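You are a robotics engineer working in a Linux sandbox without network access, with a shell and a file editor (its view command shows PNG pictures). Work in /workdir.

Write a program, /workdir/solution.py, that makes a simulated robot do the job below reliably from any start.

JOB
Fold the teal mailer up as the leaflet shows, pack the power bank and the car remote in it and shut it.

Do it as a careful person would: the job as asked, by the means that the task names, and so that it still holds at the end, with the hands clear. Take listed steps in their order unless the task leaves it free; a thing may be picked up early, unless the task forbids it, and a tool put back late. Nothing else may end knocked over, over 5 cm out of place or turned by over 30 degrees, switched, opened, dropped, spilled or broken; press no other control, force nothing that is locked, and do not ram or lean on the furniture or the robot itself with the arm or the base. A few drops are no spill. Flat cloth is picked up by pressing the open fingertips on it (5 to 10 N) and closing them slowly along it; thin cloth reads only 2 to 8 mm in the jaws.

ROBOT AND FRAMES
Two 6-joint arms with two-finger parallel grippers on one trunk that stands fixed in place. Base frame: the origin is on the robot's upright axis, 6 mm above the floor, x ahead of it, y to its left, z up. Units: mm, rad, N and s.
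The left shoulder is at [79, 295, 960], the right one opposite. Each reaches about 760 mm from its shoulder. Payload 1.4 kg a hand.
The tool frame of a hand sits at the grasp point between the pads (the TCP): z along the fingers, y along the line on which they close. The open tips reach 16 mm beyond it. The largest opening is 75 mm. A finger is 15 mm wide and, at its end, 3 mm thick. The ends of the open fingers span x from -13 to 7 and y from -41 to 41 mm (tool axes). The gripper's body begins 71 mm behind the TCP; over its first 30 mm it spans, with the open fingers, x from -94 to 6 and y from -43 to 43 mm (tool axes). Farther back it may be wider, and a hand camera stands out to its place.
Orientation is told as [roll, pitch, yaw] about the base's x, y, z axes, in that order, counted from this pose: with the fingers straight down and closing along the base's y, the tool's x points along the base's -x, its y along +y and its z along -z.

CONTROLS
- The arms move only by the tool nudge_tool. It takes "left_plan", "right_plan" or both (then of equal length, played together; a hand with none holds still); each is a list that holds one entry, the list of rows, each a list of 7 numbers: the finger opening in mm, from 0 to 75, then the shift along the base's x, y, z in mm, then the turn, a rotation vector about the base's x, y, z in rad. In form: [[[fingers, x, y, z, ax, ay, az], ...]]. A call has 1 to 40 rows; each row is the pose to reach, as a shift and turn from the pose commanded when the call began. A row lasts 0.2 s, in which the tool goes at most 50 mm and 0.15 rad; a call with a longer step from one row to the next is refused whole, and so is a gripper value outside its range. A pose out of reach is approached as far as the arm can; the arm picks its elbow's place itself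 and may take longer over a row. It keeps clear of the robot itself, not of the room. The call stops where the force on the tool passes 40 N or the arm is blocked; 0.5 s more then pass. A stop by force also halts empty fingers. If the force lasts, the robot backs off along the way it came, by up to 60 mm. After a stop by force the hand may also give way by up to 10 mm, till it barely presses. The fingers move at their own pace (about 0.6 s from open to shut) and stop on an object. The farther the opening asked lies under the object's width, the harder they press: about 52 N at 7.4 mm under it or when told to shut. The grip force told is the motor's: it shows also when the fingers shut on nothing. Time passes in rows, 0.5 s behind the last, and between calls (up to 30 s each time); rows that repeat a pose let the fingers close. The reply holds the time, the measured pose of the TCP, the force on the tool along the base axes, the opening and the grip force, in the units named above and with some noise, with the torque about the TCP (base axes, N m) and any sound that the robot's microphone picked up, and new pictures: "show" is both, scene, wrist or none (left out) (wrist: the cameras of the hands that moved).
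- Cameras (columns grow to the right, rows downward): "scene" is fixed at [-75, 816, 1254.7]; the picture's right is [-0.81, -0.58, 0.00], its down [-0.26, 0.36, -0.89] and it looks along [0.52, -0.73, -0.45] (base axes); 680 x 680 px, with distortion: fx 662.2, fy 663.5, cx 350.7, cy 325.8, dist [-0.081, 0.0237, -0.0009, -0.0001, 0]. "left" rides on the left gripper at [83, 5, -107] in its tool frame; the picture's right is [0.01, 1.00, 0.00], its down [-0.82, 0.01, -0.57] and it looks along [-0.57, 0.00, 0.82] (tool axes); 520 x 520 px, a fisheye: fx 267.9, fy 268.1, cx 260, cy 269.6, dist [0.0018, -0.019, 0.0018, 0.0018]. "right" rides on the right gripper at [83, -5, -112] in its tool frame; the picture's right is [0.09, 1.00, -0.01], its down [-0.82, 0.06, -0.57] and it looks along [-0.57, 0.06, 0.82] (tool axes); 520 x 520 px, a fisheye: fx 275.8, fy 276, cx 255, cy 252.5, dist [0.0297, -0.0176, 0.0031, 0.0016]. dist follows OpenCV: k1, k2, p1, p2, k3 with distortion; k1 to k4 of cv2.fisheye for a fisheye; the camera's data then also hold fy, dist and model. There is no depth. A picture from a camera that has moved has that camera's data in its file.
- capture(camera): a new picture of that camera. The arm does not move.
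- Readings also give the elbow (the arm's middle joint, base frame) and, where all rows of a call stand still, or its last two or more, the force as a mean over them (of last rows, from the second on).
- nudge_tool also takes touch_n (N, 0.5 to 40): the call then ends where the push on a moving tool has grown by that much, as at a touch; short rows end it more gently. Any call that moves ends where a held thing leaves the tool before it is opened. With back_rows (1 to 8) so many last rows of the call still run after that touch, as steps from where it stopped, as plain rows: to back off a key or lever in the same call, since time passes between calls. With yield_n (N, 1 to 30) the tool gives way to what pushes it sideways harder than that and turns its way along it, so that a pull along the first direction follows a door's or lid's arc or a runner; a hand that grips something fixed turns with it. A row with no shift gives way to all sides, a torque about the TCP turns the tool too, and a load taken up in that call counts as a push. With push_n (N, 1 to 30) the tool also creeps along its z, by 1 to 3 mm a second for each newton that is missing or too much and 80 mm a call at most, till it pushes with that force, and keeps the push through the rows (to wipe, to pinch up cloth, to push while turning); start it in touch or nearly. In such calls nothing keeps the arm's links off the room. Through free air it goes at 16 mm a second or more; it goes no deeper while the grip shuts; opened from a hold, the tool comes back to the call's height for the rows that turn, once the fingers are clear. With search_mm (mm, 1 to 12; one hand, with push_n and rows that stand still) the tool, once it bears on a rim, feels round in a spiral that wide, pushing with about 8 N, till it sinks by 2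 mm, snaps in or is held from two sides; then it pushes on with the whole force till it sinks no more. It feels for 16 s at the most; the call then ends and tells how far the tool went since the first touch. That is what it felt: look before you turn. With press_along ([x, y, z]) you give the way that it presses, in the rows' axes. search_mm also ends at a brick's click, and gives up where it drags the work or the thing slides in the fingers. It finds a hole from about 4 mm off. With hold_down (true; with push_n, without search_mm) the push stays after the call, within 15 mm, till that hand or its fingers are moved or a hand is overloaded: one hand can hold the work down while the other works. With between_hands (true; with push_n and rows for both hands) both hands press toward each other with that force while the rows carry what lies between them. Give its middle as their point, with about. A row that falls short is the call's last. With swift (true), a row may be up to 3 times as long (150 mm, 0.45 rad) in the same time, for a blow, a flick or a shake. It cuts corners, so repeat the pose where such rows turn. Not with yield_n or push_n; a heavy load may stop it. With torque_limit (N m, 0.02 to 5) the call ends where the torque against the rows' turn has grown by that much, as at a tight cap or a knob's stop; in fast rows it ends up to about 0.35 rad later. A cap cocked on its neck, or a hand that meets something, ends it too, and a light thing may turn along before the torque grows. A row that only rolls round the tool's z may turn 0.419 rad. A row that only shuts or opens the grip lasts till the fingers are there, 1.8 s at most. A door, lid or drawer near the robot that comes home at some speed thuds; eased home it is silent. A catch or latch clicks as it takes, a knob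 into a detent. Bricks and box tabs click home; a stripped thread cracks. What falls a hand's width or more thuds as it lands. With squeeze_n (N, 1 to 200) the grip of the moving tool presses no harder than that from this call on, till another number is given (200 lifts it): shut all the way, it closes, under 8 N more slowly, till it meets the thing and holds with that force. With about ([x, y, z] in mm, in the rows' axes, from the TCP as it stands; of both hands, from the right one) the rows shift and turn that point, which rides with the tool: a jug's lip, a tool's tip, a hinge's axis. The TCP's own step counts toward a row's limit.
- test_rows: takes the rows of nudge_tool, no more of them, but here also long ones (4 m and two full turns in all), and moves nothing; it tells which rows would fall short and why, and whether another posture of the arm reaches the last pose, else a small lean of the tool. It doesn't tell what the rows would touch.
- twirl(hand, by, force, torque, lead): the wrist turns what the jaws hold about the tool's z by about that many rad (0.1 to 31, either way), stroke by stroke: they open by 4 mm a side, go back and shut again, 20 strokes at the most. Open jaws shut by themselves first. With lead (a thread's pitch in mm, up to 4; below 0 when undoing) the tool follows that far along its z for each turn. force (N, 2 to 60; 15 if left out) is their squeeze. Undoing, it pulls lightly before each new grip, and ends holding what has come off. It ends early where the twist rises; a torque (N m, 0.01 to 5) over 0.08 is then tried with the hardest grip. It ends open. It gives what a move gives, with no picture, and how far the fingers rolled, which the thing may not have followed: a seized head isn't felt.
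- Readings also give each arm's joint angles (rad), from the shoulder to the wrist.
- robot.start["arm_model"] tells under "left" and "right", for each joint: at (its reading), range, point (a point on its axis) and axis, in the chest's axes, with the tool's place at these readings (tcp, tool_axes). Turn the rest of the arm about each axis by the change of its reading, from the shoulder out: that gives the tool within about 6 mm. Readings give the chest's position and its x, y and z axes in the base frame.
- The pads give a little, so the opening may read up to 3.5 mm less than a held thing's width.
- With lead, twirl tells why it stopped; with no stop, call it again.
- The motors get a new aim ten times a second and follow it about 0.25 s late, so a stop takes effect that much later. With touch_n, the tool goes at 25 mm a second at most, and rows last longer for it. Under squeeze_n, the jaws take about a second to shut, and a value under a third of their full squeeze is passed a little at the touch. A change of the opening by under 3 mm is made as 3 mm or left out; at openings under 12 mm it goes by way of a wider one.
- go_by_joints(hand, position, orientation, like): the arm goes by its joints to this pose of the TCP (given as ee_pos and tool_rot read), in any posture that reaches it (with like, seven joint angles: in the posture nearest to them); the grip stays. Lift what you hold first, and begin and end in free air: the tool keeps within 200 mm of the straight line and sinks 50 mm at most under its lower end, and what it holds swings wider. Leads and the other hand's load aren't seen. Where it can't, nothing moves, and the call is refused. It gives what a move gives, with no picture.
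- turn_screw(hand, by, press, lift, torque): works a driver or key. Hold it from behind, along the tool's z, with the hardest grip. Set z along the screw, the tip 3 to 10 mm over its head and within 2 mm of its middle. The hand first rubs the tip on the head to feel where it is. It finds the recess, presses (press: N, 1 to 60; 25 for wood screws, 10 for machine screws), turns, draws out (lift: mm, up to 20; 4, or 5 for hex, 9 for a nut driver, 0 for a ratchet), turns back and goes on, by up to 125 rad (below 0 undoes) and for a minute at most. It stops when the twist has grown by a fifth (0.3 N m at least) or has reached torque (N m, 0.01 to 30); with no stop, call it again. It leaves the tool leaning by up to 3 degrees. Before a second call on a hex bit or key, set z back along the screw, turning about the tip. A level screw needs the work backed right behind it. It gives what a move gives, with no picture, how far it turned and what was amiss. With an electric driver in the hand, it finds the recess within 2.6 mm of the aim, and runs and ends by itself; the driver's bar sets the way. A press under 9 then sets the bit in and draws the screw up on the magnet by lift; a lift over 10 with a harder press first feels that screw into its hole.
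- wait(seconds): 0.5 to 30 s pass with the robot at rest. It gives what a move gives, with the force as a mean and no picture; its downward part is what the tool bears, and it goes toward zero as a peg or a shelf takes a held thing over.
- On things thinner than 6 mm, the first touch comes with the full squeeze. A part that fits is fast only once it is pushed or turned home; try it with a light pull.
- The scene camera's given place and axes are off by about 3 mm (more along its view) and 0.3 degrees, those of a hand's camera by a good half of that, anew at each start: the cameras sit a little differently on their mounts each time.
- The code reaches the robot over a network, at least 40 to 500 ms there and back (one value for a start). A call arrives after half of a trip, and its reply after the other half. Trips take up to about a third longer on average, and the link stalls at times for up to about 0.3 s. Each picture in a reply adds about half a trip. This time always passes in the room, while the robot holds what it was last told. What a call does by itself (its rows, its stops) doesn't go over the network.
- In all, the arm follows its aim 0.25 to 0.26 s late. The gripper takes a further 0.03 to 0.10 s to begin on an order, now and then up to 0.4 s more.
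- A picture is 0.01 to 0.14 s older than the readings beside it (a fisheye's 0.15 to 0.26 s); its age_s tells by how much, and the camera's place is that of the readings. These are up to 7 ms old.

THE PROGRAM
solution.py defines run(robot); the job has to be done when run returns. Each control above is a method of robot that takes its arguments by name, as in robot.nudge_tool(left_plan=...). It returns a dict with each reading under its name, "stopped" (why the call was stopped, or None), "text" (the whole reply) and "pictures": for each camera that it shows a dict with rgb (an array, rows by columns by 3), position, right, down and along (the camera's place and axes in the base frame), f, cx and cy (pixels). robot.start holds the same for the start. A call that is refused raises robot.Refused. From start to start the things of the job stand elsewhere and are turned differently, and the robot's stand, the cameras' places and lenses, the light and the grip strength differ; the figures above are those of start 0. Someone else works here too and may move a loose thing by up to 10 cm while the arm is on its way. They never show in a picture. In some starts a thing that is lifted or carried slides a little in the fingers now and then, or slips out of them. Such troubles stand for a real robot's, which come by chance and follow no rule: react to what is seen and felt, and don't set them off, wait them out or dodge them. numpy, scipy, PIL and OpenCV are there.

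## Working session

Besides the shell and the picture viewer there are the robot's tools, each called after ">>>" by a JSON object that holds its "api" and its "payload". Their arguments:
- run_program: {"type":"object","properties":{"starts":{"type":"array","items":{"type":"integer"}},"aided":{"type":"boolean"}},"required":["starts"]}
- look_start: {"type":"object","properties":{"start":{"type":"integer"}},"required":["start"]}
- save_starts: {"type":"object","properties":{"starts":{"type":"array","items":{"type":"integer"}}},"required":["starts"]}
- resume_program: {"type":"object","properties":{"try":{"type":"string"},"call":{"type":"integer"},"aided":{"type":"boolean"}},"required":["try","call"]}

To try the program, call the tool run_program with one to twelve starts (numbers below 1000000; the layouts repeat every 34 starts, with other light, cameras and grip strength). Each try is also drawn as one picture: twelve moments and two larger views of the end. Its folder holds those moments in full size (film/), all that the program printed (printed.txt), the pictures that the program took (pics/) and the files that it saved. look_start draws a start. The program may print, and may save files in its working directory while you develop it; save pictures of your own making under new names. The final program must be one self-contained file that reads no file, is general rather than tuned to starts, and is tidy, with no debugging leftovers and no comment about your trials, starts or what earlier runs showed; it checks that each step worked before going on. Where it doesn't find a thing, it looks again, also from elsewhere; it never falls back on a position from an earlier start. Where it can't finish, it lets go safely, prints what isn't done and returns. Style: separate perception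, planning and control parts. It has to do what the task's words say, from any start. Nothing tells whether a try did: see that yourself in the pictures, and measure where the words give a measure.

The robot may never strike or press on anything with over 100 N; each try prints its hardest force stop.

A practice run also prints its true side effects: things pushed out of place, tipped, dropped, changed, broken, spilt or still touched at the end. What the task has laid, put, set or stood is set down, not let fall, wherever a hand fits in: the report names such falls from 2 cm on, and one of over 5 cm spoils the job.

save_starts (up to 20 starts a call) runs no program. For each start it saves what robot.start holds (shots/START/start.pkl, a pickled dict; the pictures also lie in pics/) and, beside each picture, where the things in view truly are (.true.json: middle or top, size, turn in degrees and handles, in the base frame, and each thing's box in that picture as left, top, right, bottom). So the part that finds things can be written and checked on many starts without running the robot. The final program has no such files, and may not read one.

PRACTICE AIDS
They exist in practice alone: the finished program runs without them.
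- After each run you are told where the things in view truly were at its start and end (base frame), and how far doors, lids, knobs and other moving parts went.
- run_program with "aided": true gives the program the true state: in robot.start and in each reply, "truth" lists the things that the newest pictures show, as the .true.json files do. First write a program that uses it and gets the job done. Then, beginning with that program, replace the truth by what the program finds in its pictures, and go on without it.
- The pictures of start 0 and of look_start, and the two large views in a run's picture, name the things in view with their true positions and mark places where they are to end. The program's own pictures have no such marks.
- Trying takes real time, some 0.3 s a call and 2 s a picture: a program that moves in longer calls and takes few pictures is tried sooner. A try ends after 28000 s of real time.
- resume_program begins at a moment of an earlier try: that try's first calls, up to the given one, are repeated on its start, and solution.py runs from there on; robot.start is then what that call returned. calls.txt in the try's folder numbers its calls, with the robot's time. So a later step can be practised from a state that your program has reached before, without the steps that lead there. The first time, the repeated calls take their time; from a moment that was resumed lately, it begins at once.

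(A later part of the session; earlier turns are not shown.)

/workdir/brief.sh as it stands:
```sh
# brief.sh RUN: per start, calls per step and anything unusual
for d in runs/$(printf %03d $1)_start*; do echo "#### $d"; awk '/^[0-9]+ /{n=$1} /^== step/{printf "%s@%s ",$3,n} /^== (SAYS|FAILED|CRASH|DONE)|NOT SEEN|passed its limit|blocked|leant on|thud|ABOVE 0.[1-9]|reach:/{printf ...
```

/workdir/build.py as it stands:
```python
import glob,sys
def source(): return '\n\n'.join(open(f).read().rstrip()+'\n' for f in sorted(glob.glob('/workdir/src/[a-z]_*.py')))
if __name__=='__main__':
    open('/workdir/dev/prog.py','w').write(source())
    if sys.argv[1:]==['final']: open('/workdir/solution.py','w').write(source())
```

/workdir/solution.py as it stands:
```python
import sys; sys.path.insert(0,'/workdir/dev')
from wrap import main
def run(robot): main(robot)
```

>>> {"api": "run_program", "payload": {"starts": [979490,758606,780,6,43], "aided": true}}

```text
start 979490: the program ran to its end; ended at 895 s after 420 calls; force stops 0; side effects: none; picture: runs/100_start979490/film.png
truly, at the start (base frame, mm): teal mailer middle [469.0, 135.0, 741.0], turned -122.0 degrees; power bank middle [492.0, -294.0, 747.0], turned 32.0 degrees; teal mailer inside top [473.0, 133.0, 742.0], turned -122.0 degrees; car remote middle [536.0, 402.0, 748.0], turned 82.0 degrees; teal mailer left front ear middle [458.0, 269.0, 741.0], turned to -0.0 degrees (shut 90.0, open 0.0)
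truly, at the end (base frame, mm): teal mailer middle [426.0, -1.0, 741.0], turned -96.0 degrees; teal mailer right wall top middle [417.0, -86.0, 799.0], turned to 80.3 degrees (shut 90.0, open 0.0); teal mailer right outer wall middle [417.0, -90.0, 770.0], turned to 89.6 degrees (shut 90.0, open 0.0); teal mailer right inner wall middle [418.0, -82.0, 771.0], turned to 98.9 degrees (shut 90.0, open 0.0); teal mailer left wall top middle [435.0, 83.0, 799.0], turned to 80.2 degrees (shut 90.0, open 0.0); teal mailer left outer wall middle [435.0, 87.0, 770.0], turned to 89.6 degrees (shut 90.0, open 0.0); teal mailer left inner wall middle [434.0, 80.0, 771.0], turned to 99.0 degrees (shut 90.0, open 0.0); teal mailer lid middle [426.0, -2.0, 796.0], turned to 91.2 degrees (shut 90.0, open 0.0); teal mailer front wall middle [373.0, 4.0, 769.0], turned to 89.1 degrees (shut 90.0, open 0.0)
truly, parts that move: teal mailer left front ear turns from 90 (shut) to 0 (open) degrees: -0 at the start, -67.5 to 161.2 on the way, 89.5 at the end; teal mailer front wall turns from 90 (shut) to 0 (open) degrees: 0 at the start, 0 to 159 on the way, 89.1 at the end; teal mailer left outer wall turns from 90 (shut) to 0 (open) degrees: -0 at the start, -0 to 90.7 on the way, 89.6 at the end; teal mailer left wall top turns from 90 (shut) to 0 (open) degrees: 0 at the start, 0 to 99 on the way, 80.2 at the end; teal mailer left inner wall turns from 90 (shut) to 0 (open) degrees: 0 at the start, 0 to 105.6 on the way, 99 at the end; teal mailer right front ear turns from 90 (shut) to 0 (open) degrees: -0 at the start, -67.5 to 167.5 on the way, 89.5 at the end; teal mailer left back ear turns from 90 (shut) to 0 (open) degrees: 0 at the start, -49.5 to 171.2 on the way, 89.5 at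 the end; teal mailer right outer wall turns from 90 (shut) to 0 (open) degrees: -0 at the start, -0 to 90.9 on the way, 89.6 at the end

start 758606: the program ran to its end; ended at 827 s after 430 calls; force stops 0; side effects: none; picture: runs/100_start758606/film.png
truly, at the start (base frame, mm): teal mailer middle [319.0, -45.0, 746.0], turned -87.0 degrees; power bank middle [333.0, -458.0, 753.0], turned 61.0 degrees; teal mailer inside top [323.0, -44.0, 748.0], turned -87.0 degrees; car remote middle [396.0, 190.0, 753.0], turned -18.0 degrees; teal mailer left front ear middle [233.0, 59.0, 746.0], turned to -0.0 degrees (shut 90.0, open 0.0); teal mailer left outer wall middle [312.0, 73.0, 746.0], turned to -0.0 degrees (shut 90.0, open 0.0); teal mailer left wall top middle [311.0, 105.0, 746.0], turned to 0.0 degrees (shut 90.0, open 0.0); teal mailer right inner wall middle [329.0, -226.0, 746.0], turned to 0.0 degrees (shut 90.0, open 0.0); teal mailer left inner wall middle [309.0, 137.0, 746.0], turned to 0.0 degrees (shut 90.0, open 0.0); teal mailer right wall top middle [327.0, -194.0, 746.0], turned to 0.0 degrees (shut 90.0, open 0.0); teal mailer front wall middle [238.0, -49.0, 746.0], turned to 0.0 degrees (shut 90.0, open 0.0); teal mailer right outer wall middle [325.0, -162.0, 746.0], turned to -0.0 degrees (shut 90.0, open 0.0); teal mailer left back ear middle [393.0, 67.0, 746.0], turned to 0.0 degrees (shut 90.0, open 0.0); teal mailer right back ear middle [405.0, -148.0, 746.0], turned to 0.0 degrees (shut 90.0, open 0.0); teal mailer back wall middle [400.0, -40.0, 746.0], turned to -0.0 degrees (shut 90.0, open 0.0); teal mailer right front ear middle [245.0, -157.0, 746.0], turned to -0.0 degrees (shut 90.0, open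 0.0)
truly, at the end (base frame, mm): teal mailer middle [428.0, 51.0, 746.0], turned -100.0 degrees; teal mailer left wall top middle [444.0, 135.0, 805.0], turned to 80.5 degrees (shut 90.0, open 0.0); teal mailer left outer wall middle [444.0, 138.0, 775.0], turned to 89.6 degrees (shut 90.0, open 0.0); teal mailer left inner wall middle [443.0, 131.0, 777.0], turned to 98.7 degrees (shut 90.0, open 0.0); teal mailer front wall middle [376.0, 61.0, 775.0], turned to 89.1 degrees (shut 90.0, open 0.0); teal mailer lid middle [428.0, 51.0, 802.0], turned to 91.3 degrees (shut 90.0, open 0.0); teal mailer right wall top middle [413.0, -33.0, 805.0], turned to 79.4 degrees (shut 90.0, open 0.0); teal mailer right outer wall middle [412.0, -36.0, 775.0], turned to 89.6 degrees (shut 90.0, open 0.0); teal mailer right inner wall middle [413.0, -29.0, 777.0], turned to 99.8 degrees (shut 90.0, open 0.0); teal mailer back wall middle [479.0, 42.0, 775.0], turned to 91.3 degrees (shut 90.0, open 0.0); leaflet middle [703.0, -216.0, 877.0], turned -118.0 degrees
truly, parts that move: teal mailer left front ear turns from 90 (shut) to 0 (open) degrees: -0 at the start, -58.4 to 162 on the way, 89.5 at the end; teal mailer left outer wall turns from 90 (shut) to 0 (open) degrees: -0 at the start, -0 to 90.6 on the way, 89.6 at the end; teal mailer left wall top turns from 90 (shut) to 0 (open) degrees: 0 at the start, 0 to 98.4 on the way, 80.5 at the end; teal mailer right inner wall turns from 90 (shut) to 0 (open) degrees: 0 at the start, 0 to 111.3 on the way, 99.8 at the end; teal mailer left inner wall turns from 90 (shut) to 0 (open) degrees: 0 at the start, 0 to 111 on the way, 98.7 at the end; teal mailer right wall top turns from 90 (shut) to 0 (open) degrees: 0 at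 the start, 0 to 98.3 on the way, 79.4 at the end; teal mailer front wall turns from 90 (shut) to 0 (open) degrees: 0 at the start, 0 to 154.3 on the way, 89.1 at the end; teal mailer right outer wall turns from 90 (shut) to 0 (open) degrees: -0 at the start, -0 to 90.5 on the way, 89.6 at the end

start 780: the program ran to its end; ended at 786 s after 383 calls; force stops 0; side effects: none; picture: runs/100_start780/film.png
truly, at the start (base frame, mm): teal mailer middle [319.0, -45.0, 746.0], turned -87.0 degrees; power bank middle [333.0, -458.0, 753.0], turned 61.0 degrees; teal mailer inside top [323.0, -44.0, 748.0], turned -87.0 degrees; car remote middle [396.0, 190.0, 753.0], turned -18.0 degrees; teal mailer left front ear middle [233.0, 59.0, 746.0], turned to -0.0 degrees (shut 90.0, open 0.0); teal mailer left outer wall middle [312.0, 73.0, 746.0], turned to -0.0 degrees (shut 90.0, open 0.0); teal mailer front wall middle [238.0, -49.0, 746.0], turned to 0.0 degrees (shut 90.0, open 0.0); teal mailer left wall top middle [311.0, 105.0, 746.0], turned to 0.0 degrees (shut 90.0, open 0.0); teal mailer left inner wall middle [309.0, 137.0, 746.0], turned to 0.0 degrees (shut 90.0, open 0.0); teal mailer left back ear middle [393.0, 67.0, 746.0], turned to 0.0 degrees (shut 90.0, open 0.0); teal mailer back wall middle [400.0, -40.0, 746.0], turned to -0.0 degrees (shut 90.0, open 0.0); teal mailer right front ear middle [245.0, -157.0, 746.0], turned to -0.0 degrees (shut 90.0, open 0.0); teal mailer right outer wall middle [325.0, -162.0, 746.0], turned to -0.0 degrees (shut 90.0, open 0.0); teal mailer right wall top middle [327.0, -194.0, 746.0], turned to 0.0 degrees (shut 90.0, open 0.0); teal mailer right inner wall middle [329.0,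 -226.0, 746.0], turned to 0.0 degrees (shut 90.0, open 0.0); teal mailer right back ear middle [405.0, -148.0, 746.0], turned to 0.0 degrees (shut 90.0, open 0.0)
truly, at the end (base frame, mm): teal mailer middle [420.0, 34.0, 746.0], turned -99.0 degrees; teal mailer left wall top middle [433.0, 118.0, 805.0], turned to 80.5 degrees (shut 90.0, open 0.0); teal mailer left outer wall middle [433.0, 121.0, 775.0], turned to 89.6 degrees (shut 90.0, open 0.0); teal mailer left inner wall middle [432.0, 114.0, 777.0], turned to 98.7 degrees (shut 90.0, open 0.0); teal mailer right wall top middle [407.0, -51.0, 805.0], turned to 80.2 degrees (shut 90.0, open 0.0); teal mailer right outer wall middle [407.0, -54.0, 775.0], turned to 89.6 degrees (shut 90.0, open 0.0); teal mailer front wall middle [368.0, 41.0, 775.0], turned to 89.1 degrees (shut 90.0, open 0.0); teal mailer right inner wall middle [408.0, -47.0, 777.0], turned to 99.0 degrees (shut 90.0, open 0.0); teal mailer lid middle [420.0, 33.0, 802.0], turned to 91.3 degrees (shut 90.0, open 0.0); teal mailer back wall middle [471.0, 26.0, 775.0], turned to 91.3 degrees (shut 90.0, open 0.0); leaflet middle [703.0, -216.0, 877.0], turned -118.0 degrees
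truly, parts that move: teal mailer left front ear turns from 90 (shut) to 0 (open) degrees: -0 at the start, -66.3 to 165.6 on the way, 89.5 at the end; teal mailer left outer wall turns from 90 (shut) to 0 (open) degrees: -0 at the start, -0 to 90.6 on the way, 89.6 at the end; teal mailer front wall turns from 90 (shut) to 0 (open) degrees: 0 at the start, 0 to 157.9 on the way, 89.1 at the end; teal mailer left wall top turns from 90 (shut) to 0 (open) degrees: 0 at the start, 0 to 98.8 on the way, 80.5 at the end; teal mailer left inner wall turns from 90 (shut) to 0 (open) degrees: 0 at the start, 0 to 111.4 on the way, 98.7 at the end; teal mailer left back ear turns from 90 (shut) to 0 (open) degrees: 0 at the start, -44.9 to 161.2 on the way, 89.5 at the end; teal mailer back wall turns from 90 (shut) to 0 (open) degrees: -0 at the start, -0 to 152.5 on the way, 91.3 at the end; teal mailer right front ear turns from 90 (shut) to 0 (open) degrees: -0 at the start, -66.3 to 158.8 on the way, 89.5 at the end

start 6: the program ran to its end; ended at 868 s after 424 calls; force stops 0; side effects: none; picture: runs/100_start6/film.png
truly, at the start (base frame, mm): teal mailer middle [436.0, 122.0, 741.0], turned -62.0 degrees; power bank middle [446.0, -158.0, 748.0], turned 70.0 degrees; teal mailer inside top [440.0, 124.0, 742.0], turned -62.0 degrees; car remote middle [319.0, 436.0, 747.0], turned 101.0 degrees; teal mailer left inner wall middle [350.0, 282.0, 741.0], turned to 0.0 degrees (shut 90.0, open 0.0); teal mailer left wall top middle [365.0, 254.0, 741.0], turned to 0.0 degrees (shut 90.0, open 0.0); teal mailer left outer wall middle [380.0, 226.0, 741.0], turned to -0.0 degrees (shut 90.0, open 0.0); teal mailer left front ear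 middle [314.0, 179.0, 741.0], turned to -0.0 degrees (shut 90.0, open 0.0); teal mailer front wall middle [365.0, 84.0, 741.0], turned to 0.0 degrees (shut 90.0, open 0.0); teal mailer right front ear middle [417.0, -11.0, 741.0], turned to -0.0 degrees (shut 90.0, open 0.0); teal mailer left back ear middle [455.0, 255.0, 741.0], turned to 0.0 degrees (shut 90.0, open 0.0); teal mailer right outer wall middle [492.0, 19.0, 741.0], turned to -0.0 degrees (shut 90.0, open 0.0); teal mailer left lid wing middle [532.0, 285.0, 741.0], turned to 0.0 degrees (shut 90.0, open 0.0); teal mailer back wall middle [508.0, 161.0, 741.0], turned to -0.0 degrees (shut 90.0, open 0.0); teal mailer right wall top middle [507.0, -10.0, 741.0], turned to 0.0 degrees (shut 90.0, open 0.0); teal mailer right inner wall middle [522.0, -38.0, 741.0], turned to 0.0 degrees (shut 90.0, open 0.0)
truly, at the end (base frame, mm): teal mailer middle [427.0, 22.0, 741.0], turned -97.0 degrees; teal mailer left wall top middle [437.0, 107.0, 799.0], turned to 82.4 degrees (shut 90.0, open 0.0); teal mailer left outer wall middle [437.0, 110.0, 770.0], turned to 89.6 degrees (shut 90.0, open 0.0); teal mailer left inner wall middle [437.0, 103.0, 771.0], turned to 96.8 degrees (shut 90.0, open 0.0); teal mailer right wall top middle [417.0, -62.0, 799.0], turned to 80.2 degrees (shut 90.0, open 0.0); teal mailer right outer wall middle [417.0, -66.0, 770.0], turned to 89.6 degrees (shut 90.0, open 0.0); teal mailer right inner wall middle [418.0, -59.0, 771.0], turned to 98.9 degrees (shut 90.0, open 0.0); teal mailer front wall middle [375.0, 28.0, 769.0], turned to 89.1 degrees (shut 90.0, open 0.0); teal mailer tuck flap middle [377.0, 28.0, 769.0], turned to 88.4 degrees (shut 90.0, open 0.0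); teal mailer lid middle [427.0, 22.0, 797.0], turned to 91.2 degrees (shut 90.0, open 0.0)
truly, parts that move: teal mailer left inner wall turns from 90 (shut) to 0 (open) degrees: 0 at the start, 0 to 111.4 on the way, 96.8 at the end; teal mailer left wall top turns from 90 (shut) to 0 (open) degrees: 0 at the start, 0 to 99.4 on the way, 82.4 at the end; teal mailer left outer wall turns from 90 (shut) to 0 (open) degrees: -0 at the start, -0 to 90.6 on the way, 89.6 at the end; teal mailer left front ear turns from 90 (shut) to 0 (open) degrees: -0 at the start, -58.1 to 160 on the way, 89.5 at the end; teal mailer front wall turns from 90 (shut) to 0 (open) degrees: 0 at the start, 0 to 155.6 on the way, 89.1 at the end; teal mailer right front ear turns from 90 (shut) to 0 (open) degrees: -0 at the start, -58.1 to 160.8 on the way, 89.5 at the end; teal mailer left back ear turns from 90 (shut) to 0 (open) degrees: 0 at the start, -44.7 to 159.4 on the way, 89.5 at the end; teal mailer right outer wall turns from 90 (shut) to 0 (open) degrees: -0 at the start, -0 to 90.6 on the way, 89.6 at the end

start 43: the program ran to its end; ended at 786 s after 400 calls; force stops 0; side effects: none; picture: runs/100_start43/film.png
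truly, at the start (base frame, mm): teal mailer middle [463.0, 13.0, 751.0], turned -24.0 degrees; power bank middle [389.0, 336.0, 758.0], turned 144.0 degrees; teal mailer inside top [464.0, 17.0, 753.0], turned -24.0 degrees; car remote middle [431.0, -344.0, 757.0], turned 91.0 degrees; teal mailer left inner wall middle [297.0, 88.0, 751.0], turned to 0.0 degrees (shut 90.0, open 0.0); teal mailer left wall top middle [326.0, 75.0, 751.0], turned to 0.0 degrees (shut 90.0, open 0.0); teal mailer left front ear middle [331.0, -15.0, 751.0], turned to -0.0 degrees (shut 90.0, open 0.0); teal mailer left back ear middle [397.0, 131.0, 751.0], turned to 0.0 degrees (shut 90.0, open 0.0); teal mailer left outer wall middle [356.0, 62.0, 751.0], turned to -0.0 degrees (shut 90.0, open 0.0); teal mailer front wall middle [429.0, -61.0, 751.0], turned to 0.0 degrees (shut 90.0, open 0.0); teal mailer left lid wing middle [440.0, 201.0, 751.0], turned to 0.0 degrees (shut 90.0, open 0.0); teal mailer back wall middle [496.0, 88.0, 751.0], turned to -0.0 degrees (shut 90.0, open 0.0); teal mailer right front ear middle [528.0, -104.0, 751.0], turned to -0.0 degrees (shut 90.0, open 0.0); teal mailer lid middle [529.0, 161.0, 751.0], turned to -0.0 degrees (shut 90.0, open 0.0); teal mailer right outer wall middle [570.0, -35.0, 751.0], turned to -0.0 degrees (shut 90.0, open 0.0); teal mailer tuck flap middle [560.0, 230.0, 751.0], turned to -0.0 degrees (shut 90.0, open 0.0)
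truly, at the end (base frame, mm): teal mailer left wall top middle [424.0, 98.0, 810.0], turned to 80.0 degrees (shut 90.0, open 0.0); teal mailer left outer wall middle [424.0, 101.0, 781.0], turned to 89.6 degrees (shut 90.0, open 0.0); teal mailer left inner wall middle [424.0, 94.0, 782.0], turned to 99.2 degrees (shut 90.0, open 0.0); teal mailer right wall top middle [425.0, -73.0, 810.0], turned to 79.9 degrees (shut 90.0, open 0.0); teal mailer right outer wall middle [425.0, -76.0, 781.0], turned to 89.6 degrees (shut 90.0, open 0.0); teal mailer right inner wall middle [425.0, -69.0, 782.0], turned to 99.3 degrees (shut 90.0, open 0.0); teal mailer front wall middle [371.0, 12.0, 780.0], turned to 89.1 degrees (shut 90.0, open 0.0); teal mailer lid middle [425.0, 12.0, 807.0], turned to 91.3 degrees (shut 90.0, open 0.0)
truly, parts that move: teal mailer left inner wall turns from 90 (shut) to 0 (open) degrees: 0 at the start, 0 to 111.2 on the way, 99.2 at the end; teal mailer left wall top turns from 90 (shut) to 0 (open) degrees: 0 at the start, 0 to 98.2 on the way, 80 at the end; teal mailer left front ear turns from 90 (shut) to 0 (open) degrees: -0 at the start, -59.3 to 160.8 on the way, 89.5 at the end; teal mailer left back ear turns from 90 (shut) to 0 (open) degrees: 0 at the start, -49.4 to 169.8 on the way, 89.5 at the end; teal mailer left outer wall turns from 90 (shut) to 0 (open) degrees: -0 at the start, -0 to 90.6 on the way, 89.6 at the end; teal mailer front wall turns from 90 (shut) to 0 (open) degrees: 0 at the start, 0 to 155.6 on the way, 89.1 at the end; teal mailer left lid wing turns from 90 (shut) to 0 (open) degrees: 0 at the start, -11.8 to 168.3 on the way, 94.1 at the end; teal mailer back wall turns from 90 (shut) to 0 (open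) degrees: -0 at the start, -0 to 153.6 on the way, 91.3 at the end
```

```bash
cd /workdir && bash brief.sh 100; for d in runs/100_*; do echo $d; tail -5 $d/printed.txt; grep COVERED $d/log.txt | cut -c1-220; done
```

```text
#### runs/100_start43
0@ 1@84 2@93 3@106 4@143 5@154 6@174 7@228 8@277 9@320 10@367 11@379 
  [400] == DONE
#### runs/100_start6
0@ 1@84 2@106 3@125 4@162 5@173 6@193 7@247 8@307 9@350 10@397 11@403 
  [424] == DONE
#### runs/100_start758606
0@ 1@60 2@82 3@119 4@156 5@167 6@187 7@241 8@313 9@356 10@403 11@409 
  [430] == DONE
#### runs/100_start780
0@ 1@60 2@82 3@95 4@132 5@143 6@163 7@216 8@266 9@309 10@356 11@362 
  [383] == DONE
#### runs/100_start979490
0@ 1@84 2@119 3@132 4@169 5@180 6@200 7@254 8@303 9@346 10@393 11@399 
  [420] == DONE
runs/100_start43
   COVERED 3028 ('power bank', array([-331.,  -51.,    7.]), 54, 0, [98.0, 57.0, 16.0]) ('car remote', array([51.,  2.,  9.]), -90, 0, [76.0, 38.0, 15.0])
   COVERED 8512 ('power bank', array([-18.,  16.,  10.]), -4, 0, [98.0, 57.0, 16.0]) ('car remote', array([51.,  2.,  9.]), 89, 0, [76.0, 38.0, 15.0])
runs/100_start6
   COVERED 2916 ('power bank', array([352.,  50.,   7.]), 86, 0, [94.0, 55.0, 17.0]) ('car remote', array([-49.,  -3.,   9.]), -89, 0, [76.0, 38.0, 16.0])
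   COVERED 8236 ('power bank', array([18., 12., 10.]), 4, 0, [94.0, 55.0, 17.0]) ('car remote', array([-49.,  -3.,   9.]), -89, 0, [76.0, 38.0, 16.0])
runs/100_start758606
   COVERED 2804 ('power bank', array([509., -72.,   7.]), -25, 0, [97.0, 57.0, 16.0]) ('car remote', array([-47.,   3.,  10.]), -90, 0, [72.0, 36.0, 16.0])
   COVERED 8332 ('power bank', array([20., 13., 10.]), 3, 0, [97.0, 57.0, 16.0]) ('car remote', array([-48.,   3.,  10.]), -89, 0, [72.0, 36.0, 16.0])
runs/100_start780
   COVERED 2808 ('power bank', array([493., -71.,   7.]), -25, 0, [97.0, 57.0, 16.0]) ('car remote', array([-47.,   2.,  10.]), -89, 0, [72.0, 36.0, 16.0])
   COVERED 8484 ('power bank', array([18., 13., 10.]), 4, 0, [97.0, 57.0, 16.0]) ('car remote', array([-49.,   3.,  10.]), -88, 0, [72.0, 36.0, 16.0])
runs/100_start979490
   COVERED 3372 ('power bank', array([328.,  41.,   6.]), 85, 0, [99.0, 58.0, 16.0]) ('car remote', array([-51.,   0.,  10.]), -90, 0, [68.0, 34.0, 17.0])
   COVERED 9520 ('power bank', array([17., 14.,  9.]), 4, 0, [99.0, 58.0, 16.0]) ('car remote', array([-51.,   0.,  10.]), -90, 0, [68.0, 34.0, 17.0])
```

```bash
cd /workdir && cat src/f_planning.py
```

```text
# ================================================================ planning

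class Frame:
    """Axes to plan in. With side -1 they are mirrored in x, and the hands change places."""

    def __init__(self, place, side=1):
        self.place, self.side = place, side
        self.left, self.right = HANDS[::side]
        self.axes = place[:3, :3] @ np.diag([side, 1, 1])

    def way(self, point, turn, on=tip(), opening=None, force=None):
        """The way that puts the tool's point `on` at `point`, where it exerts `force`."""
        tcp = self.axes @ (np.asarray(point, float) - turn @ on) + self.place[:3, 3]
        if force is not None:
            force = self.axes @ np.asarray(force, float)
            force = np.r_[force, np.cross(self.axes @ turn @ on, force)]
        return Way(pose(self.axes @ turn @ np.diag([1, self.side, 1]), tcp), opening, force)

    def watch(self, point, azimuth, lean, distance, opening=None):
        """The way from which a hand's camera has a point in plain view."""
        return self.way(point, leaning(azimuth, lean), np.array([55, 0, distance]), opening)

    def locate(self, tool, on=tip()):
        return self.axes.T @ (apply(tool, on * [1, self.side, 1]) - self.place[:3, 3])


BASE = Frame(np.eye(4))
CORNER = tip(0, 7)


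def braced(hold, push):
    """The way of a holding hand that also takes up the level part of the other hand's push."""
    force = -push.force[:3] * [1, 1, 0]
    return hold._replace(force=hold.force + np.r_[force, np.cross(push.pose[:3, 3] - hold.pose[:3, 3], force)])


# ---------------------------------------------------------------- looking around

def rest_way(hand, height):
    return Way(pose(leaning(180), [300, OUTWARD[hand] * 390, height + 200]))


def survey_ways(hand, height):
    """Where a hand looks at its half of the table from."""
    s = OUTWARD[hand]
    return [Way(pose(leaning(180 + s * turn, lean), [x, s * y, height + z]), 75)
            for x, y, z, turn, lean in ((290, 500, 220, 35, 5), (450, 450, 230, 20, 28), (260, 310, 220, 0, 0),
                                        (440, 240, 240, -10, 25), (370, 90, 220, -30, 8))]


def calibration_ways(rig, hand, blank):
    """Poses of widely differing lean and spin from which a hand sees the flat blank."""
    middle = apply(blank, [0, 40, 0])
    azimuth = rig.azimuth(hand, middle)
    ways = []
    for aside, lean, spin, height, back in (
            (0, 16, 0, 70, 0), (0, 16, 80, 80, 0), (0, 45, 85, 70, 40), (0, 68, 88, 110, 60), (70, 40, 0, 110, 0),
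            (75, 40, -75, 80, 40), (0, -18, 0, 90, 100), (0, 30, 0, 130, 130), (0, 62, 0, 130, 90), (-75, 40, 75, 80, 40),
            (-70, 40, 0, 110, 0), (0, 68, -88, 110, 60), (0, 45, -85, 70, 40), (0, 16, -80, 80, 0), (0, 8, 0, 150, 110)):
        turn = leaning(azimuth + aside, lean, spin)
        point = middle + UP * height + turn[:, 0] * [1, 1, 0] * (110 if aside and not spin else 0)
        nearer = (BASE.way(point + rz(azimuth) @ [far, 0, 0], turn) for far in range(back, back + 200, 20))
        ways += [way for way in [next((way for way in nearer if rig.reaches(hand, [way], 0.12)), None)] if way]
    return ways


def blank_watch_way(rig, hand, blank):
    """Where a hand sees the flat blank from and leaves room for the other."""
    point = apply(blank, HUB) + [0, OUTWARD[hand] * 115, 0]
    return BASE.watch(point, rig.azimuth(hand, point), 25, 110, 0)


def overview_way(rig, hand, place):
    """Where a hand sees the mailer from, clear of it however far it is folded."""
    point = place[:3, 3] + [0, OUTWARD[hand] * 90, 50]
    return BASE.watch(point, rig.azimuth(hand, point) - OUTWARD[hand] * 15, 32, 190)


def crosswise_watch_ways(frame):
    return {frame.left: [frame.watch([0, 170, 40], 145, 25, 130)], frame.right: [frame.watch([0, -60, 20], 220, 30, 140)]}


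def box_watch_way(frame):
    return frame.watch([55, 0, 45], -45, 45, 150)


def floor_watch_way(frame):
    return frame.watch([0, -32, 0], 0, 8, 130)


def lid_watch_way(frame):
    return frame.watch([0, -10, WALL], -20, 66, 190)


def item_watch_way(rig, hand, item):
    return BASE.watch(item.place[:3, 3], rig.azimuth(hand, item.place[:3, 3]), 20, 190, 75)


def aside_way(frame):
    """Where the frame's right hand waits beside the box."""
    return frame.way([230, -40, 150], leaning(-45, 40))


# ---------------------------------------------------------------- the work place
# The walls at the lid's side and opposite are folded with the blank crosswise, the rest with its front to the robot.

HUB = np.array([0, 15, 0.0])


def work_places(table, blank):
    """The side that the lid is turned to, and the mailer's places for the two parts of the folding.

    In the second, the box is turned and shifted a little if that gives the wrists room at its back corners.
    """
    middles = corners(np.arange(365, 495, 5), [0], [blank[2, 3]])
    lack = np.maximum(0, 120 - table.room(middles)) ** 2 + np.maximum(0, 235 - table.clearance(middles)) ** 2
    middle = middles[np.argmin(lack + np.abs(middles[:, 0] - 405))]
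    side = 1 if blank[0, 0] > 0 else -1
    facing = max((pose(rz(-90 - turn), [max(middle[0], 425), 5 * turn, middle[2]]) for turn in (0, 3, -3, 5, -5)),
                 key=lambda place: min(85, *table.clearance(apply(place, corners((-300, 300), [75], [0])))))
    return side, pose(rz(90 - 90 * side), middle - [0, 55 * side, 0]), facing


def slid(blank, shift, turn):
    """The blank's place after a shift and a turn about its hub."""
    return displaced(blank @ pose(place=HUB), np.r_[shift, UP * np.radians(turn)]) @ pose(place=-HUB)


def slide_between(blank, goal):
    return (apply(goal, HUB) - apply(blank, HUB)) * [1, 1, 0], wrap(bearing(goal[:, 0]) - bearing(blank[:, 0]))


def swept(*places):
    """Points that the flat blank's rim passes on its way through the places."""
    return np.vstack([apply(slid(start, *(whole * part for whole in slide_between(start, end))), BLANK.rim[::6])
                      for start, end in zip(places, places[1:]) for part in np.linspace(0, 1, 7)])


def drag_ways(rig, hand, track, splay):
    """Ways that press shut fingers along a track, with the hand tilted outward by `splay`.

    A hand that pushes stands steeper than one that pulls, so that friction doesn't lift its tip.
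    """
    pulls = np.gradient(track, axis=0)
    pulls *= 7 / (np.linalg.norm(pulls, axis=1, keepdims=True) + 0.5)
    azimuth = rig.azimuth(hand, track[3])
    homeward = rz(azimuth)[:, 0]
    slant, tilt = np.interp(pulls[3] @ homeward, (-2, 4), (3, 11)), rotation(homeward * np.radians(OUTWARD[hand] * splay))
    leans = [tilt @ leaning(azimuth - OUTWARD[hand] * aside, slant) for aside in (0, 20, 40, 60)]
    lean = next((lean for lean in leans if rig.reaches(hand, [BASE.way(point, lean, CORNER) for point in track])), leans[0])
    return [BASE.way(point, lean, CORNER, force=DOWN * 11 + pull) for point, pull in [(track[0], 0), *zip(track, pulls)]]


def drag_stroke(rig, table, blank, goal):
    """For each hand, the ways that drag the flat blank some way toward its goal with the wrists well apart."""
    shift, turn = slide_between(blank, goal)
    shift, turn = shift * min(1.3, 80 / (np.linalg.norm(shift) + 1e-6)), np.clip(turn * 1.3, -60, 60)
    hub = apply(blank, HUB)
    ahead = np.clip(360 - hub[0], 0, 50)

    def tracks(shift_share, turn_share):
        return np.array([[hub + shift * shift_share * part + rz(turn * turn_share * (part - 0.5)) @ [ahead, s, 0]
                          for part in np.linspace(0, 1, 7)] for s in (100, -100)])

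    def merit(shares):
        rim = apply(slid(blank, 0.75 * shift * shares[0], 0.7 * turn * shares[1]), BLANK.rim)
        gain = np.linalg.norm(shift) * shares[0] + abs(turn) * shares[1]
        return gain / 5 + min(25, table.room(tracks(*shares).reshape(-1, 3)).min()) + min(15, table.clearance(rim).min()) / 3

    best = tracks(*max(((1, 1), (1, 0.5), (1, 0.1), (0.5, 1), (0.1, 1)), key=merit))
    for splay in range(0, 12, 2):
        drag = {hand: drag_ways(rig, hand, track, splay) for hand, track in zip(HANDS, best)}
        if all(wrist_gap(left.pose, right.pose) > 130 for left, right in zip(*drag.values())):
            break
    return drag


# ---------------------------------------------------------------- the items

# How an item is taken: the tool's pose in the item's frame, and the hand's lean along the item.
Grasp = namedtuple('Grasp', 'tool lean')

PACKING_LEANS = {BANK: (20, 27, 13, 34, 6), REMOTE: (38, 32, 44)}


def grasp_way(item, grasp, height=0, opening=None):
    return Way(shifted(item.place @ grasp.tool, UP * height), opening)


def aligned(item, other):
    """The item with its frame turned end for end if that is nearer to the other's."""
    return item._replace(place=item.place @ pose(rz(180 * (item.place[:, 0] @ other.place[:, 0] < 0))))


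def wide_opening(item):
    return min(75, item.size[1] + 24)


def hover_way(item, grasp, back):
    return Way(item.place @ grasp.tool @ pose(place=[-0.2 * back, 0, -back]), wide_opening(item))


def choose_grasp(rig, hand, item, for_packing):
    """The best grasp across an item that the hand can reach, or None."""
    leans = PACKING_LEANS[item.name] if for_packing else (25, 35, 15, 45, 5, 55, -8, -20, -30)
    slants = ((0, 0), (4, 0)) if for_packing else ((0, 0), (4, 0), (7, 0), (7, 10), (10, 10), (13, 15))
    for (roll, skew), lean in itertools.product(slants, leans):
        for end, rolled, skewed in itertools.product((0, 180), {roll, -roll}, {skew, -skew}):
            height = 4 - item.size[2] / 2 + max(0, wide_opening(item) / 2 * sin(roll) - 2) + max(0, -11 * sin(lean))
            point = rz(end) @ [np.interp(lean, (8, 38), (8, 1)), 0, height]
            grasp = Grasp(BASE.way(point, rx(rolled) @ leaning(end + skewed, lean), CORNER).pose, lean)
            if rig.reaches(hand, [grasp_way(item, grasp), hover_way(item, grasp, 35)], 0.04):
                return grasp
    return None


def parking_place(rig, hand, table, item, grasp, busy):
    """The item on free table, away from the busy points, where the hand can set it down and take it again."""
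    places = Ground.PLACES[::5, ::5].reshape(-1, 3) + UP * item.place[2, 3]
    places = places[places[:, 1] * OUTWARD[hand] > 100]
    margins = table.room(places) - 70, table.clearance(places) - 130, spatial.KDTree(busy).query(places)[0] - 125
    reach = np.linalg.norm((places - rig.arms[hand].points[0])[:, :2], axis=1)
    costs = (np.minimum(margins, 0) ** 2).sum(axis=0) / 4 + np.linalg.norm(places - item.place[:3, 3], axis=1) + abs(reach - 420)
    end = bearing(grasp.tool[:, 0])
    for place, aside in itertools.product(places[np.argsort(costs)[:80]], (0, 25, -25)):
        parked = item._replace(place=pose(rz(rig.azimuth(hand, place) + aside - end), place))
        if rig.reaches(hand, [grasp_way(parked, grasp, height) for height in (0, 30)]) and choose_grasp(rig, hand, parked, True):
            return parked
    raise Trouble('there is no free place for the ' + item.name)


def packing_ways(frame, item, grasp, extent):
    """Ways for an item that is to end `extent` from the box's middle: beside the box, down into it, and out again."""
    length, width, height = item.size
    middle = inverse(grasp.tool)[:3, 3] * [1, 0, 1]
    if item.name == BANK:
        def at(dx, y, z, roll=14):
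            return frame.way([extent - length / 2 + dx, y - 16 + 0.485 * width - width / 2 * cos(roll),
                              z + (CARD + height) / 2 + width / 2 * sin(roll)], rx(roll) @ leaning(0, grasp.lean), middle)
        return ([at(160, 0, 15), at(150, -10, 72), at(4, -3, 72)], [at(4, 0, 55), at(4, 14, 3), at(0, 14, 1), at(0, 14, 0)],
                [at(0, 8, 25), at(0, -5, 75), at(150, -20, 90)])

    def at(dx, y, z, roll=12):
        return frame.way([extent - width / 2 + dx, y, z + (CARD + height) / 2 + width / 2 * sin(roll)],
                         ry(-roll) @ leaning(270, np.clip(grasp.lean, 35, 41)), middle)
    return ([at(130, -10, 20, 0), at(120, -10, 75, 0), at(-8, -3, 72, 8)], [at(-8, 2, 25), at(0, 2, 3), at(0, 2, 0)],
            [at(-4, 2, 20), at(-8, -10, 80, 8), at(150, -30, 100, 0)])


# ---------------------------------------------------------------- the front and the back wall

# A panel at the blank's rim: the side it lies on, where to take it, and where its free edge and its crease are.
Flap = namedtuple('Flap', 'name sign x edge crease')
FRONT_FLAP, TUCK_FLAP = Flap('front', -1, -25, LID, BACK), Flap('tuck', 1, 0, TUCK_END, TUCK)


def scoop_way(frame, flap, roll, span, jaws=None, height=0, ahead=0, press=25):
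    """The inner one of two fingers `span` apart pins the card behind a flap's crease; rolling lifts the outer one."""
    s = flap.sign
    return frame.way([flap.x, s * (flap.crease - 14.5 + ahead), CARD / 2 + height], rx(s * roll) @ leaning(180, 8),
                     tip(-s * (span / 2 + 1.5), 7), jaws, press * np.array([0, -0.12 * s, -1]))


def sweep_way(frame, s, angle, roll, radius=46, push=0):
    """Shut fingers behind the front (s = -1) or the back wall (s = 1), which stands at `angle`."""
    bent = min(angle, 155)
    return frame.way([-22, s * (BACK + radius * cos(angle)), radius * sin(angle)], rx(-s * roll) @ leaning(180, 5),
                     tip(-3 * s), 0, push * np.array([0, -s * sin(bent), cos(bent)]))


def pin_way(frame, point, roll, height=0, press=0):
    """Shut fingers, which lean to the front by `roll`, over or on a point of the floor."""
    return frame.way([*point, CARD / 2 + height], rx(roll) @ leaning(180, 10), CORNER, 0, DOWN * press)


# ---------------------------------------------------------------- the ears and the side walls

def hold_way(frame, wall=89, back=0, opening=None, press=0, pull=0, lean=45):
    """The frame's left hand at the front wall, which stands at the angle `wall`."""
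    slope = rx(90 - wall)
    return frame.way([-40, FRONT, 0] + slope @ [-0.3 * back, 0, 32 + back], slope @ leaning(180, lean),
                     opening=opening, force=[-pull, 0, -press])


def poke_way(frame, point, azimuth, lean=50, force=None):
    """Shut fingers that come from the right, with a flat side to the back."""
    return frame.way(point, leaning(azimuth, lean, -90), opening=0, force=force)


def swing_way(frame, crease, s, angle, azimuth, radius, push=0, lean=50):
    """Shut fingers behind a flap that has swung by `angle` about an upright crease, to the front (s = 1) or back."""
    along, ahead = np.array([cos(angle), -s * sin(angle), 0]), np.array([-sin(angle), -s * cos(angle), 0])
    return poke_way(frame, crease + along * radius - ahead * 5, azimuth, lean, ahead * push)


def ear_ways(frame, s):
    """Ways to behind the back (s = 1) or the front ear, those that fold it in, and those away from it."""
    def swing(*rows):
        return [swing_way(frame, [EAR, 54 * s, 21 - 5 * s], s, *row) for row in rows]

    if s > 0:
        return ([poke_way(frame, [200, 20, 110], -10), poke_way(frame, [185, 100, 90], -17),
                 poke_way(frame, [165, 100, 55], -15), *swing((-60, -8, 46))],
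                swing((-30, -5, 38), (0, -10, 38), (20, -15, 38, 1), (45, -25, 38, 2), (70, -35, 38, 2), (90, -40, 38, 2),
                      (115, -45, 36, 2), (140, -45, 34, 2), (160, -45, 34, 2)),
                [*swing((130, -45, 34), (95, -45, 34), (60, -45, 34)), poke_way(frame, [150, 10, 50], -35)])
    return ([poke_way(frame, [165, -40, 70], -20), poke_way(frame, [155, -103, 30], -11), *swing((-60, -15, 48))],
            swing((-30, -20, 40), (0, -20, 38, 1), (20, -20, 38, 1), (45, -20, 38, 2), (70, -20, 38, 2), (90, -15, 38, 2),
                  (115, -15, 35, 2), (140, -10, 34, 2), (155, -5, 34, 2)),
            [*swing((130, -10, 32), (95, -10, 32), (60, -10, 34)), poke_way(frame, [170, -30, 50], -10)])


def tipped(frame, angle, lift):
    """The frame of the box when it is lifted, and tipped about its left edge."""
    edge = pose(place=[-SIDE * frame.side, 0, 0])
    return Frame(frame.place @ edge @ pose(ry(-angle * frame.side), UP * lift) @ inverse(edge), frame.side)


def side_way(frame, x, z, roll, span=0, force=None, y=-5, lean=35, jaws=None):
    """The inner one of two fingers `span` apart at a point of the cross section through the right side wall."""
    return frame.way([x, y, z], ry(roll) @ leaning(270, lean), tip(span / 2 + 1.5, 4), span if jaws is None else jaws, force)


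def under_side_way(frame, angle, radius, push=0):
    """Shut fingers under the side wall, which stands at `angle`."""
    along, ahead = np.array([cos(angle), 0, sin(angle)]), np.array([-sin(angle), 0, cos(angle)])
    x, _, z = along * radius - ahead * 3
    return side_way(frame, SIDE + x, z, np.interp(angle, (35, 55, 90), (48, 45, 35)), force=ahead * push,
                    lean=np.interp(angle, (15, 35, 75), (10, 15, 35)))


def rolling_ways(frame, curled):
    """Ways to behind the side wall, those that stand it upright, and those that roll it into the box.

    The outer finger stays outside the wall while the inner one bends its top level and then the inner wall down.
    """
    under, at = partial(under_side_way, frame), partial(side_way, frame)
    roll = [at(x, z, turn, span, [across, 0, -down]) for x, z, turn, span, across, down in (
        (86, 76, 35, 28, -4, 1), (78, 70, 35, 31, -5, 4), (73, 64, 35, 29, -4, 8), (72, 59, 35, 28, -2, 11),
        (72, 56, 35, 28, 0, 13), (66, 50, 28, 32, 1, 8), (64, 38, 15, 30, 1, 5), (68, 30, 0, 24, 0, 3),
        (74, 26, -4, 19, 0, 0), (78, 26, 0, 14, 0, 0))]
    if curled:
        return [under(45, 190), at(175, 72, 48, 36)], [at(100, 66, 48, 36), at(85, 68, 40, 36, [-2, 0, 0])], roll[1:]
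    return [under(45, 190), under(22, 150), under(28, 95)], [under(55, 92, 1), under(75, 90, 1.5), under(90, 90, 2)], roll


# ---------------------------------------------------------------- the lid

def lid_grip_way(frame, back=0, opening=None, press=0):
    """The frame's left hand at the upright lid, across its wing."""
    turn = leaning(180, 70)
    return frame.way([-60, BACK, 110] - turn[:, 2] * back, turn, opening=opening, force=DOWN * press)


def fork_way(frame, x, span, jaws=None):
    """The frame's left hand takes the upright lid and its folded wing between the fingers."""
    return frame.way([x, 56 + span / 8, 93 - 0.2 * x], leaning(180, 78), tip(span / 2 + 1.5),
                     span if jaws is None else jaws, np.zeros(3))


def wing_ways(frame, end, push):
    """Ways to behind the right wing of the upright lid, those that fold it to `end`, and those away from it."""
    def swing(*rows):
        return [swing_way(frame, [WING, BACK, 104], 1, *row, lean=72) for row in rows]

    return ([poke_way(frame, [190, 20, 120], -15, 72), poke_way(frame, [170, 82, 104], -14, 72), *swing((-30, -8, 38))],
            swing((10, -12, 38, push / 2), *[(*row, push) for row in (
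                (35, -20, 38), (62, -32, 38), (90, -40, 38), (115, -45, 36), (138, -50, 35), (end, -55, 35))]),
            [*swing((130, -45, 34), (95, -45, 34), (60, -45, 34)), poke_way(frame, [150, 10, 104], -35, 72)])


def spread_way(frame, x, y):
    """Shut fingers that reach in between the wings from the front."""
    return frame.way([x, y, 112], leaning(-75, 65), opening=0)


def on_lid(lid, along):
    """A point on the middle line of the lid, which has come down by the angle `lid`."""
    return np.array([0, BACK, WALL]) + rx(lid) @ [0, 0, along]


def tuck_ways(frame, push):
    """Ways to behind the upright lid's tuck flap, those that fold it with one finger, and those away from it."""
    def at(angle, force=0, x=15):
        return frame.way(on_lid(0, TUCK - LID) + rx(angle) @ [x, 3, 41], leaning(0, 50), tip(24, 7), 45,
                         rx(angle) @ [0, -force, 0])

    return ([at(-10, x=170), at(-10)], [at(20, push / 2)] + [at(angle, push) for angle in (45, 70, 92, 114, 132)],
            [at(110), at(80), at(45), at(45, x=170)])


def wedge_way(frame, lid, tuck, press=None, span=None, x=0, gap=0, lag=10):
    """The left hand's front finger holds the tuck flap at its angle while the rear one lies on the lid."""
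    slant = np.interp(lid, (0, 20, 60), (12, 8, 3)) if press is None else -0.7 * max(0, lid - 5)
    press = 330 / (82 * sin(lid + slant) + 20 * cos(lid + slant)) if press is None else press
    span = (35 * sin(tuck) + 1.5 * (1 - cos(tuck))) / cos(lag) if span is None else span
    return frame.way(on_lid(lid, TUCK - LID) + rx(lid + tuck) @ [x, CARD / 2 + gap, 35],
                     rx(lid - lag) @ leaning(180, np.interp(lid, (0, 50), (50, 25))), tip(-span / 2, 7), span,
                     rx(-slant) @ DOWN * press)


def shut_way(frame, lid, press=0, roll=0, span=70):
    """The left hand's rear finger on the lid."""
    return frame.way(on_lid(lid, 80) + rx(lid) @ [0, CARD / 2, 0], rx(roll) @ leaning(180, 20), tip(span / 2, 7), span,
                     rx(lid) @ [0, -press, 0])
```

```bash
cd /workdir && python3 build.py final && cp solution.py dev/v3.py && awk 'length>130' solution.py | wc -l && wc -l solution.py && head -30 solution.py && grep -n "open(\|import \|truth" solution.py; for s in 465635 188323 165736 297303 75980 373130 339142 914057 675330 656420 419762 683792; do echo -n "$s($((s%34))):$(ls -d runs/*_start$s shots/$s 2>/dev/null | wc -l) "; done
```

```text
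0
1975 solution.py
"""Fold the teal mailer, pack the power bank and the car remote in it, and shut it.

Lengths are in mm, forces in N, and angles in degrees unless they belong to a joint or a rotation vector.
"""
import contextlib
import copy
import itertools
import re
from collections import namedtuple
from functools import partial

import cv2
import numpy as np
from scipy import ndimage, spatial

LEFT, RIGHT = 'left', 'right'
HANDS = (LEFT, RIGHT)
OUTWARD = {LEFT: 1, RIGHT: -1}
UP = np.array([0.0, 0.0, 1.0])
DOWN = -UP


class Trouble(Exception):
    """A step could not be done."""


class NotSeen(Trouble):
    """The pictures do not show what was looked for."""


5:import contextlib
6:import copy
7:import itertools
8:import re
9:from collections import namedtuple
10:from functools import partial
12:import cv2
13:import numpy as np
14:from scipy import ndimage, spatial
465635(5):0 188323(31):0 165736(20):0 297303(7):0 75980(24):0 373130(14):0 339142(26):0 914057(1):0 675330(22):0 656420(16):0 419762(32):0 683792(18):0 
```

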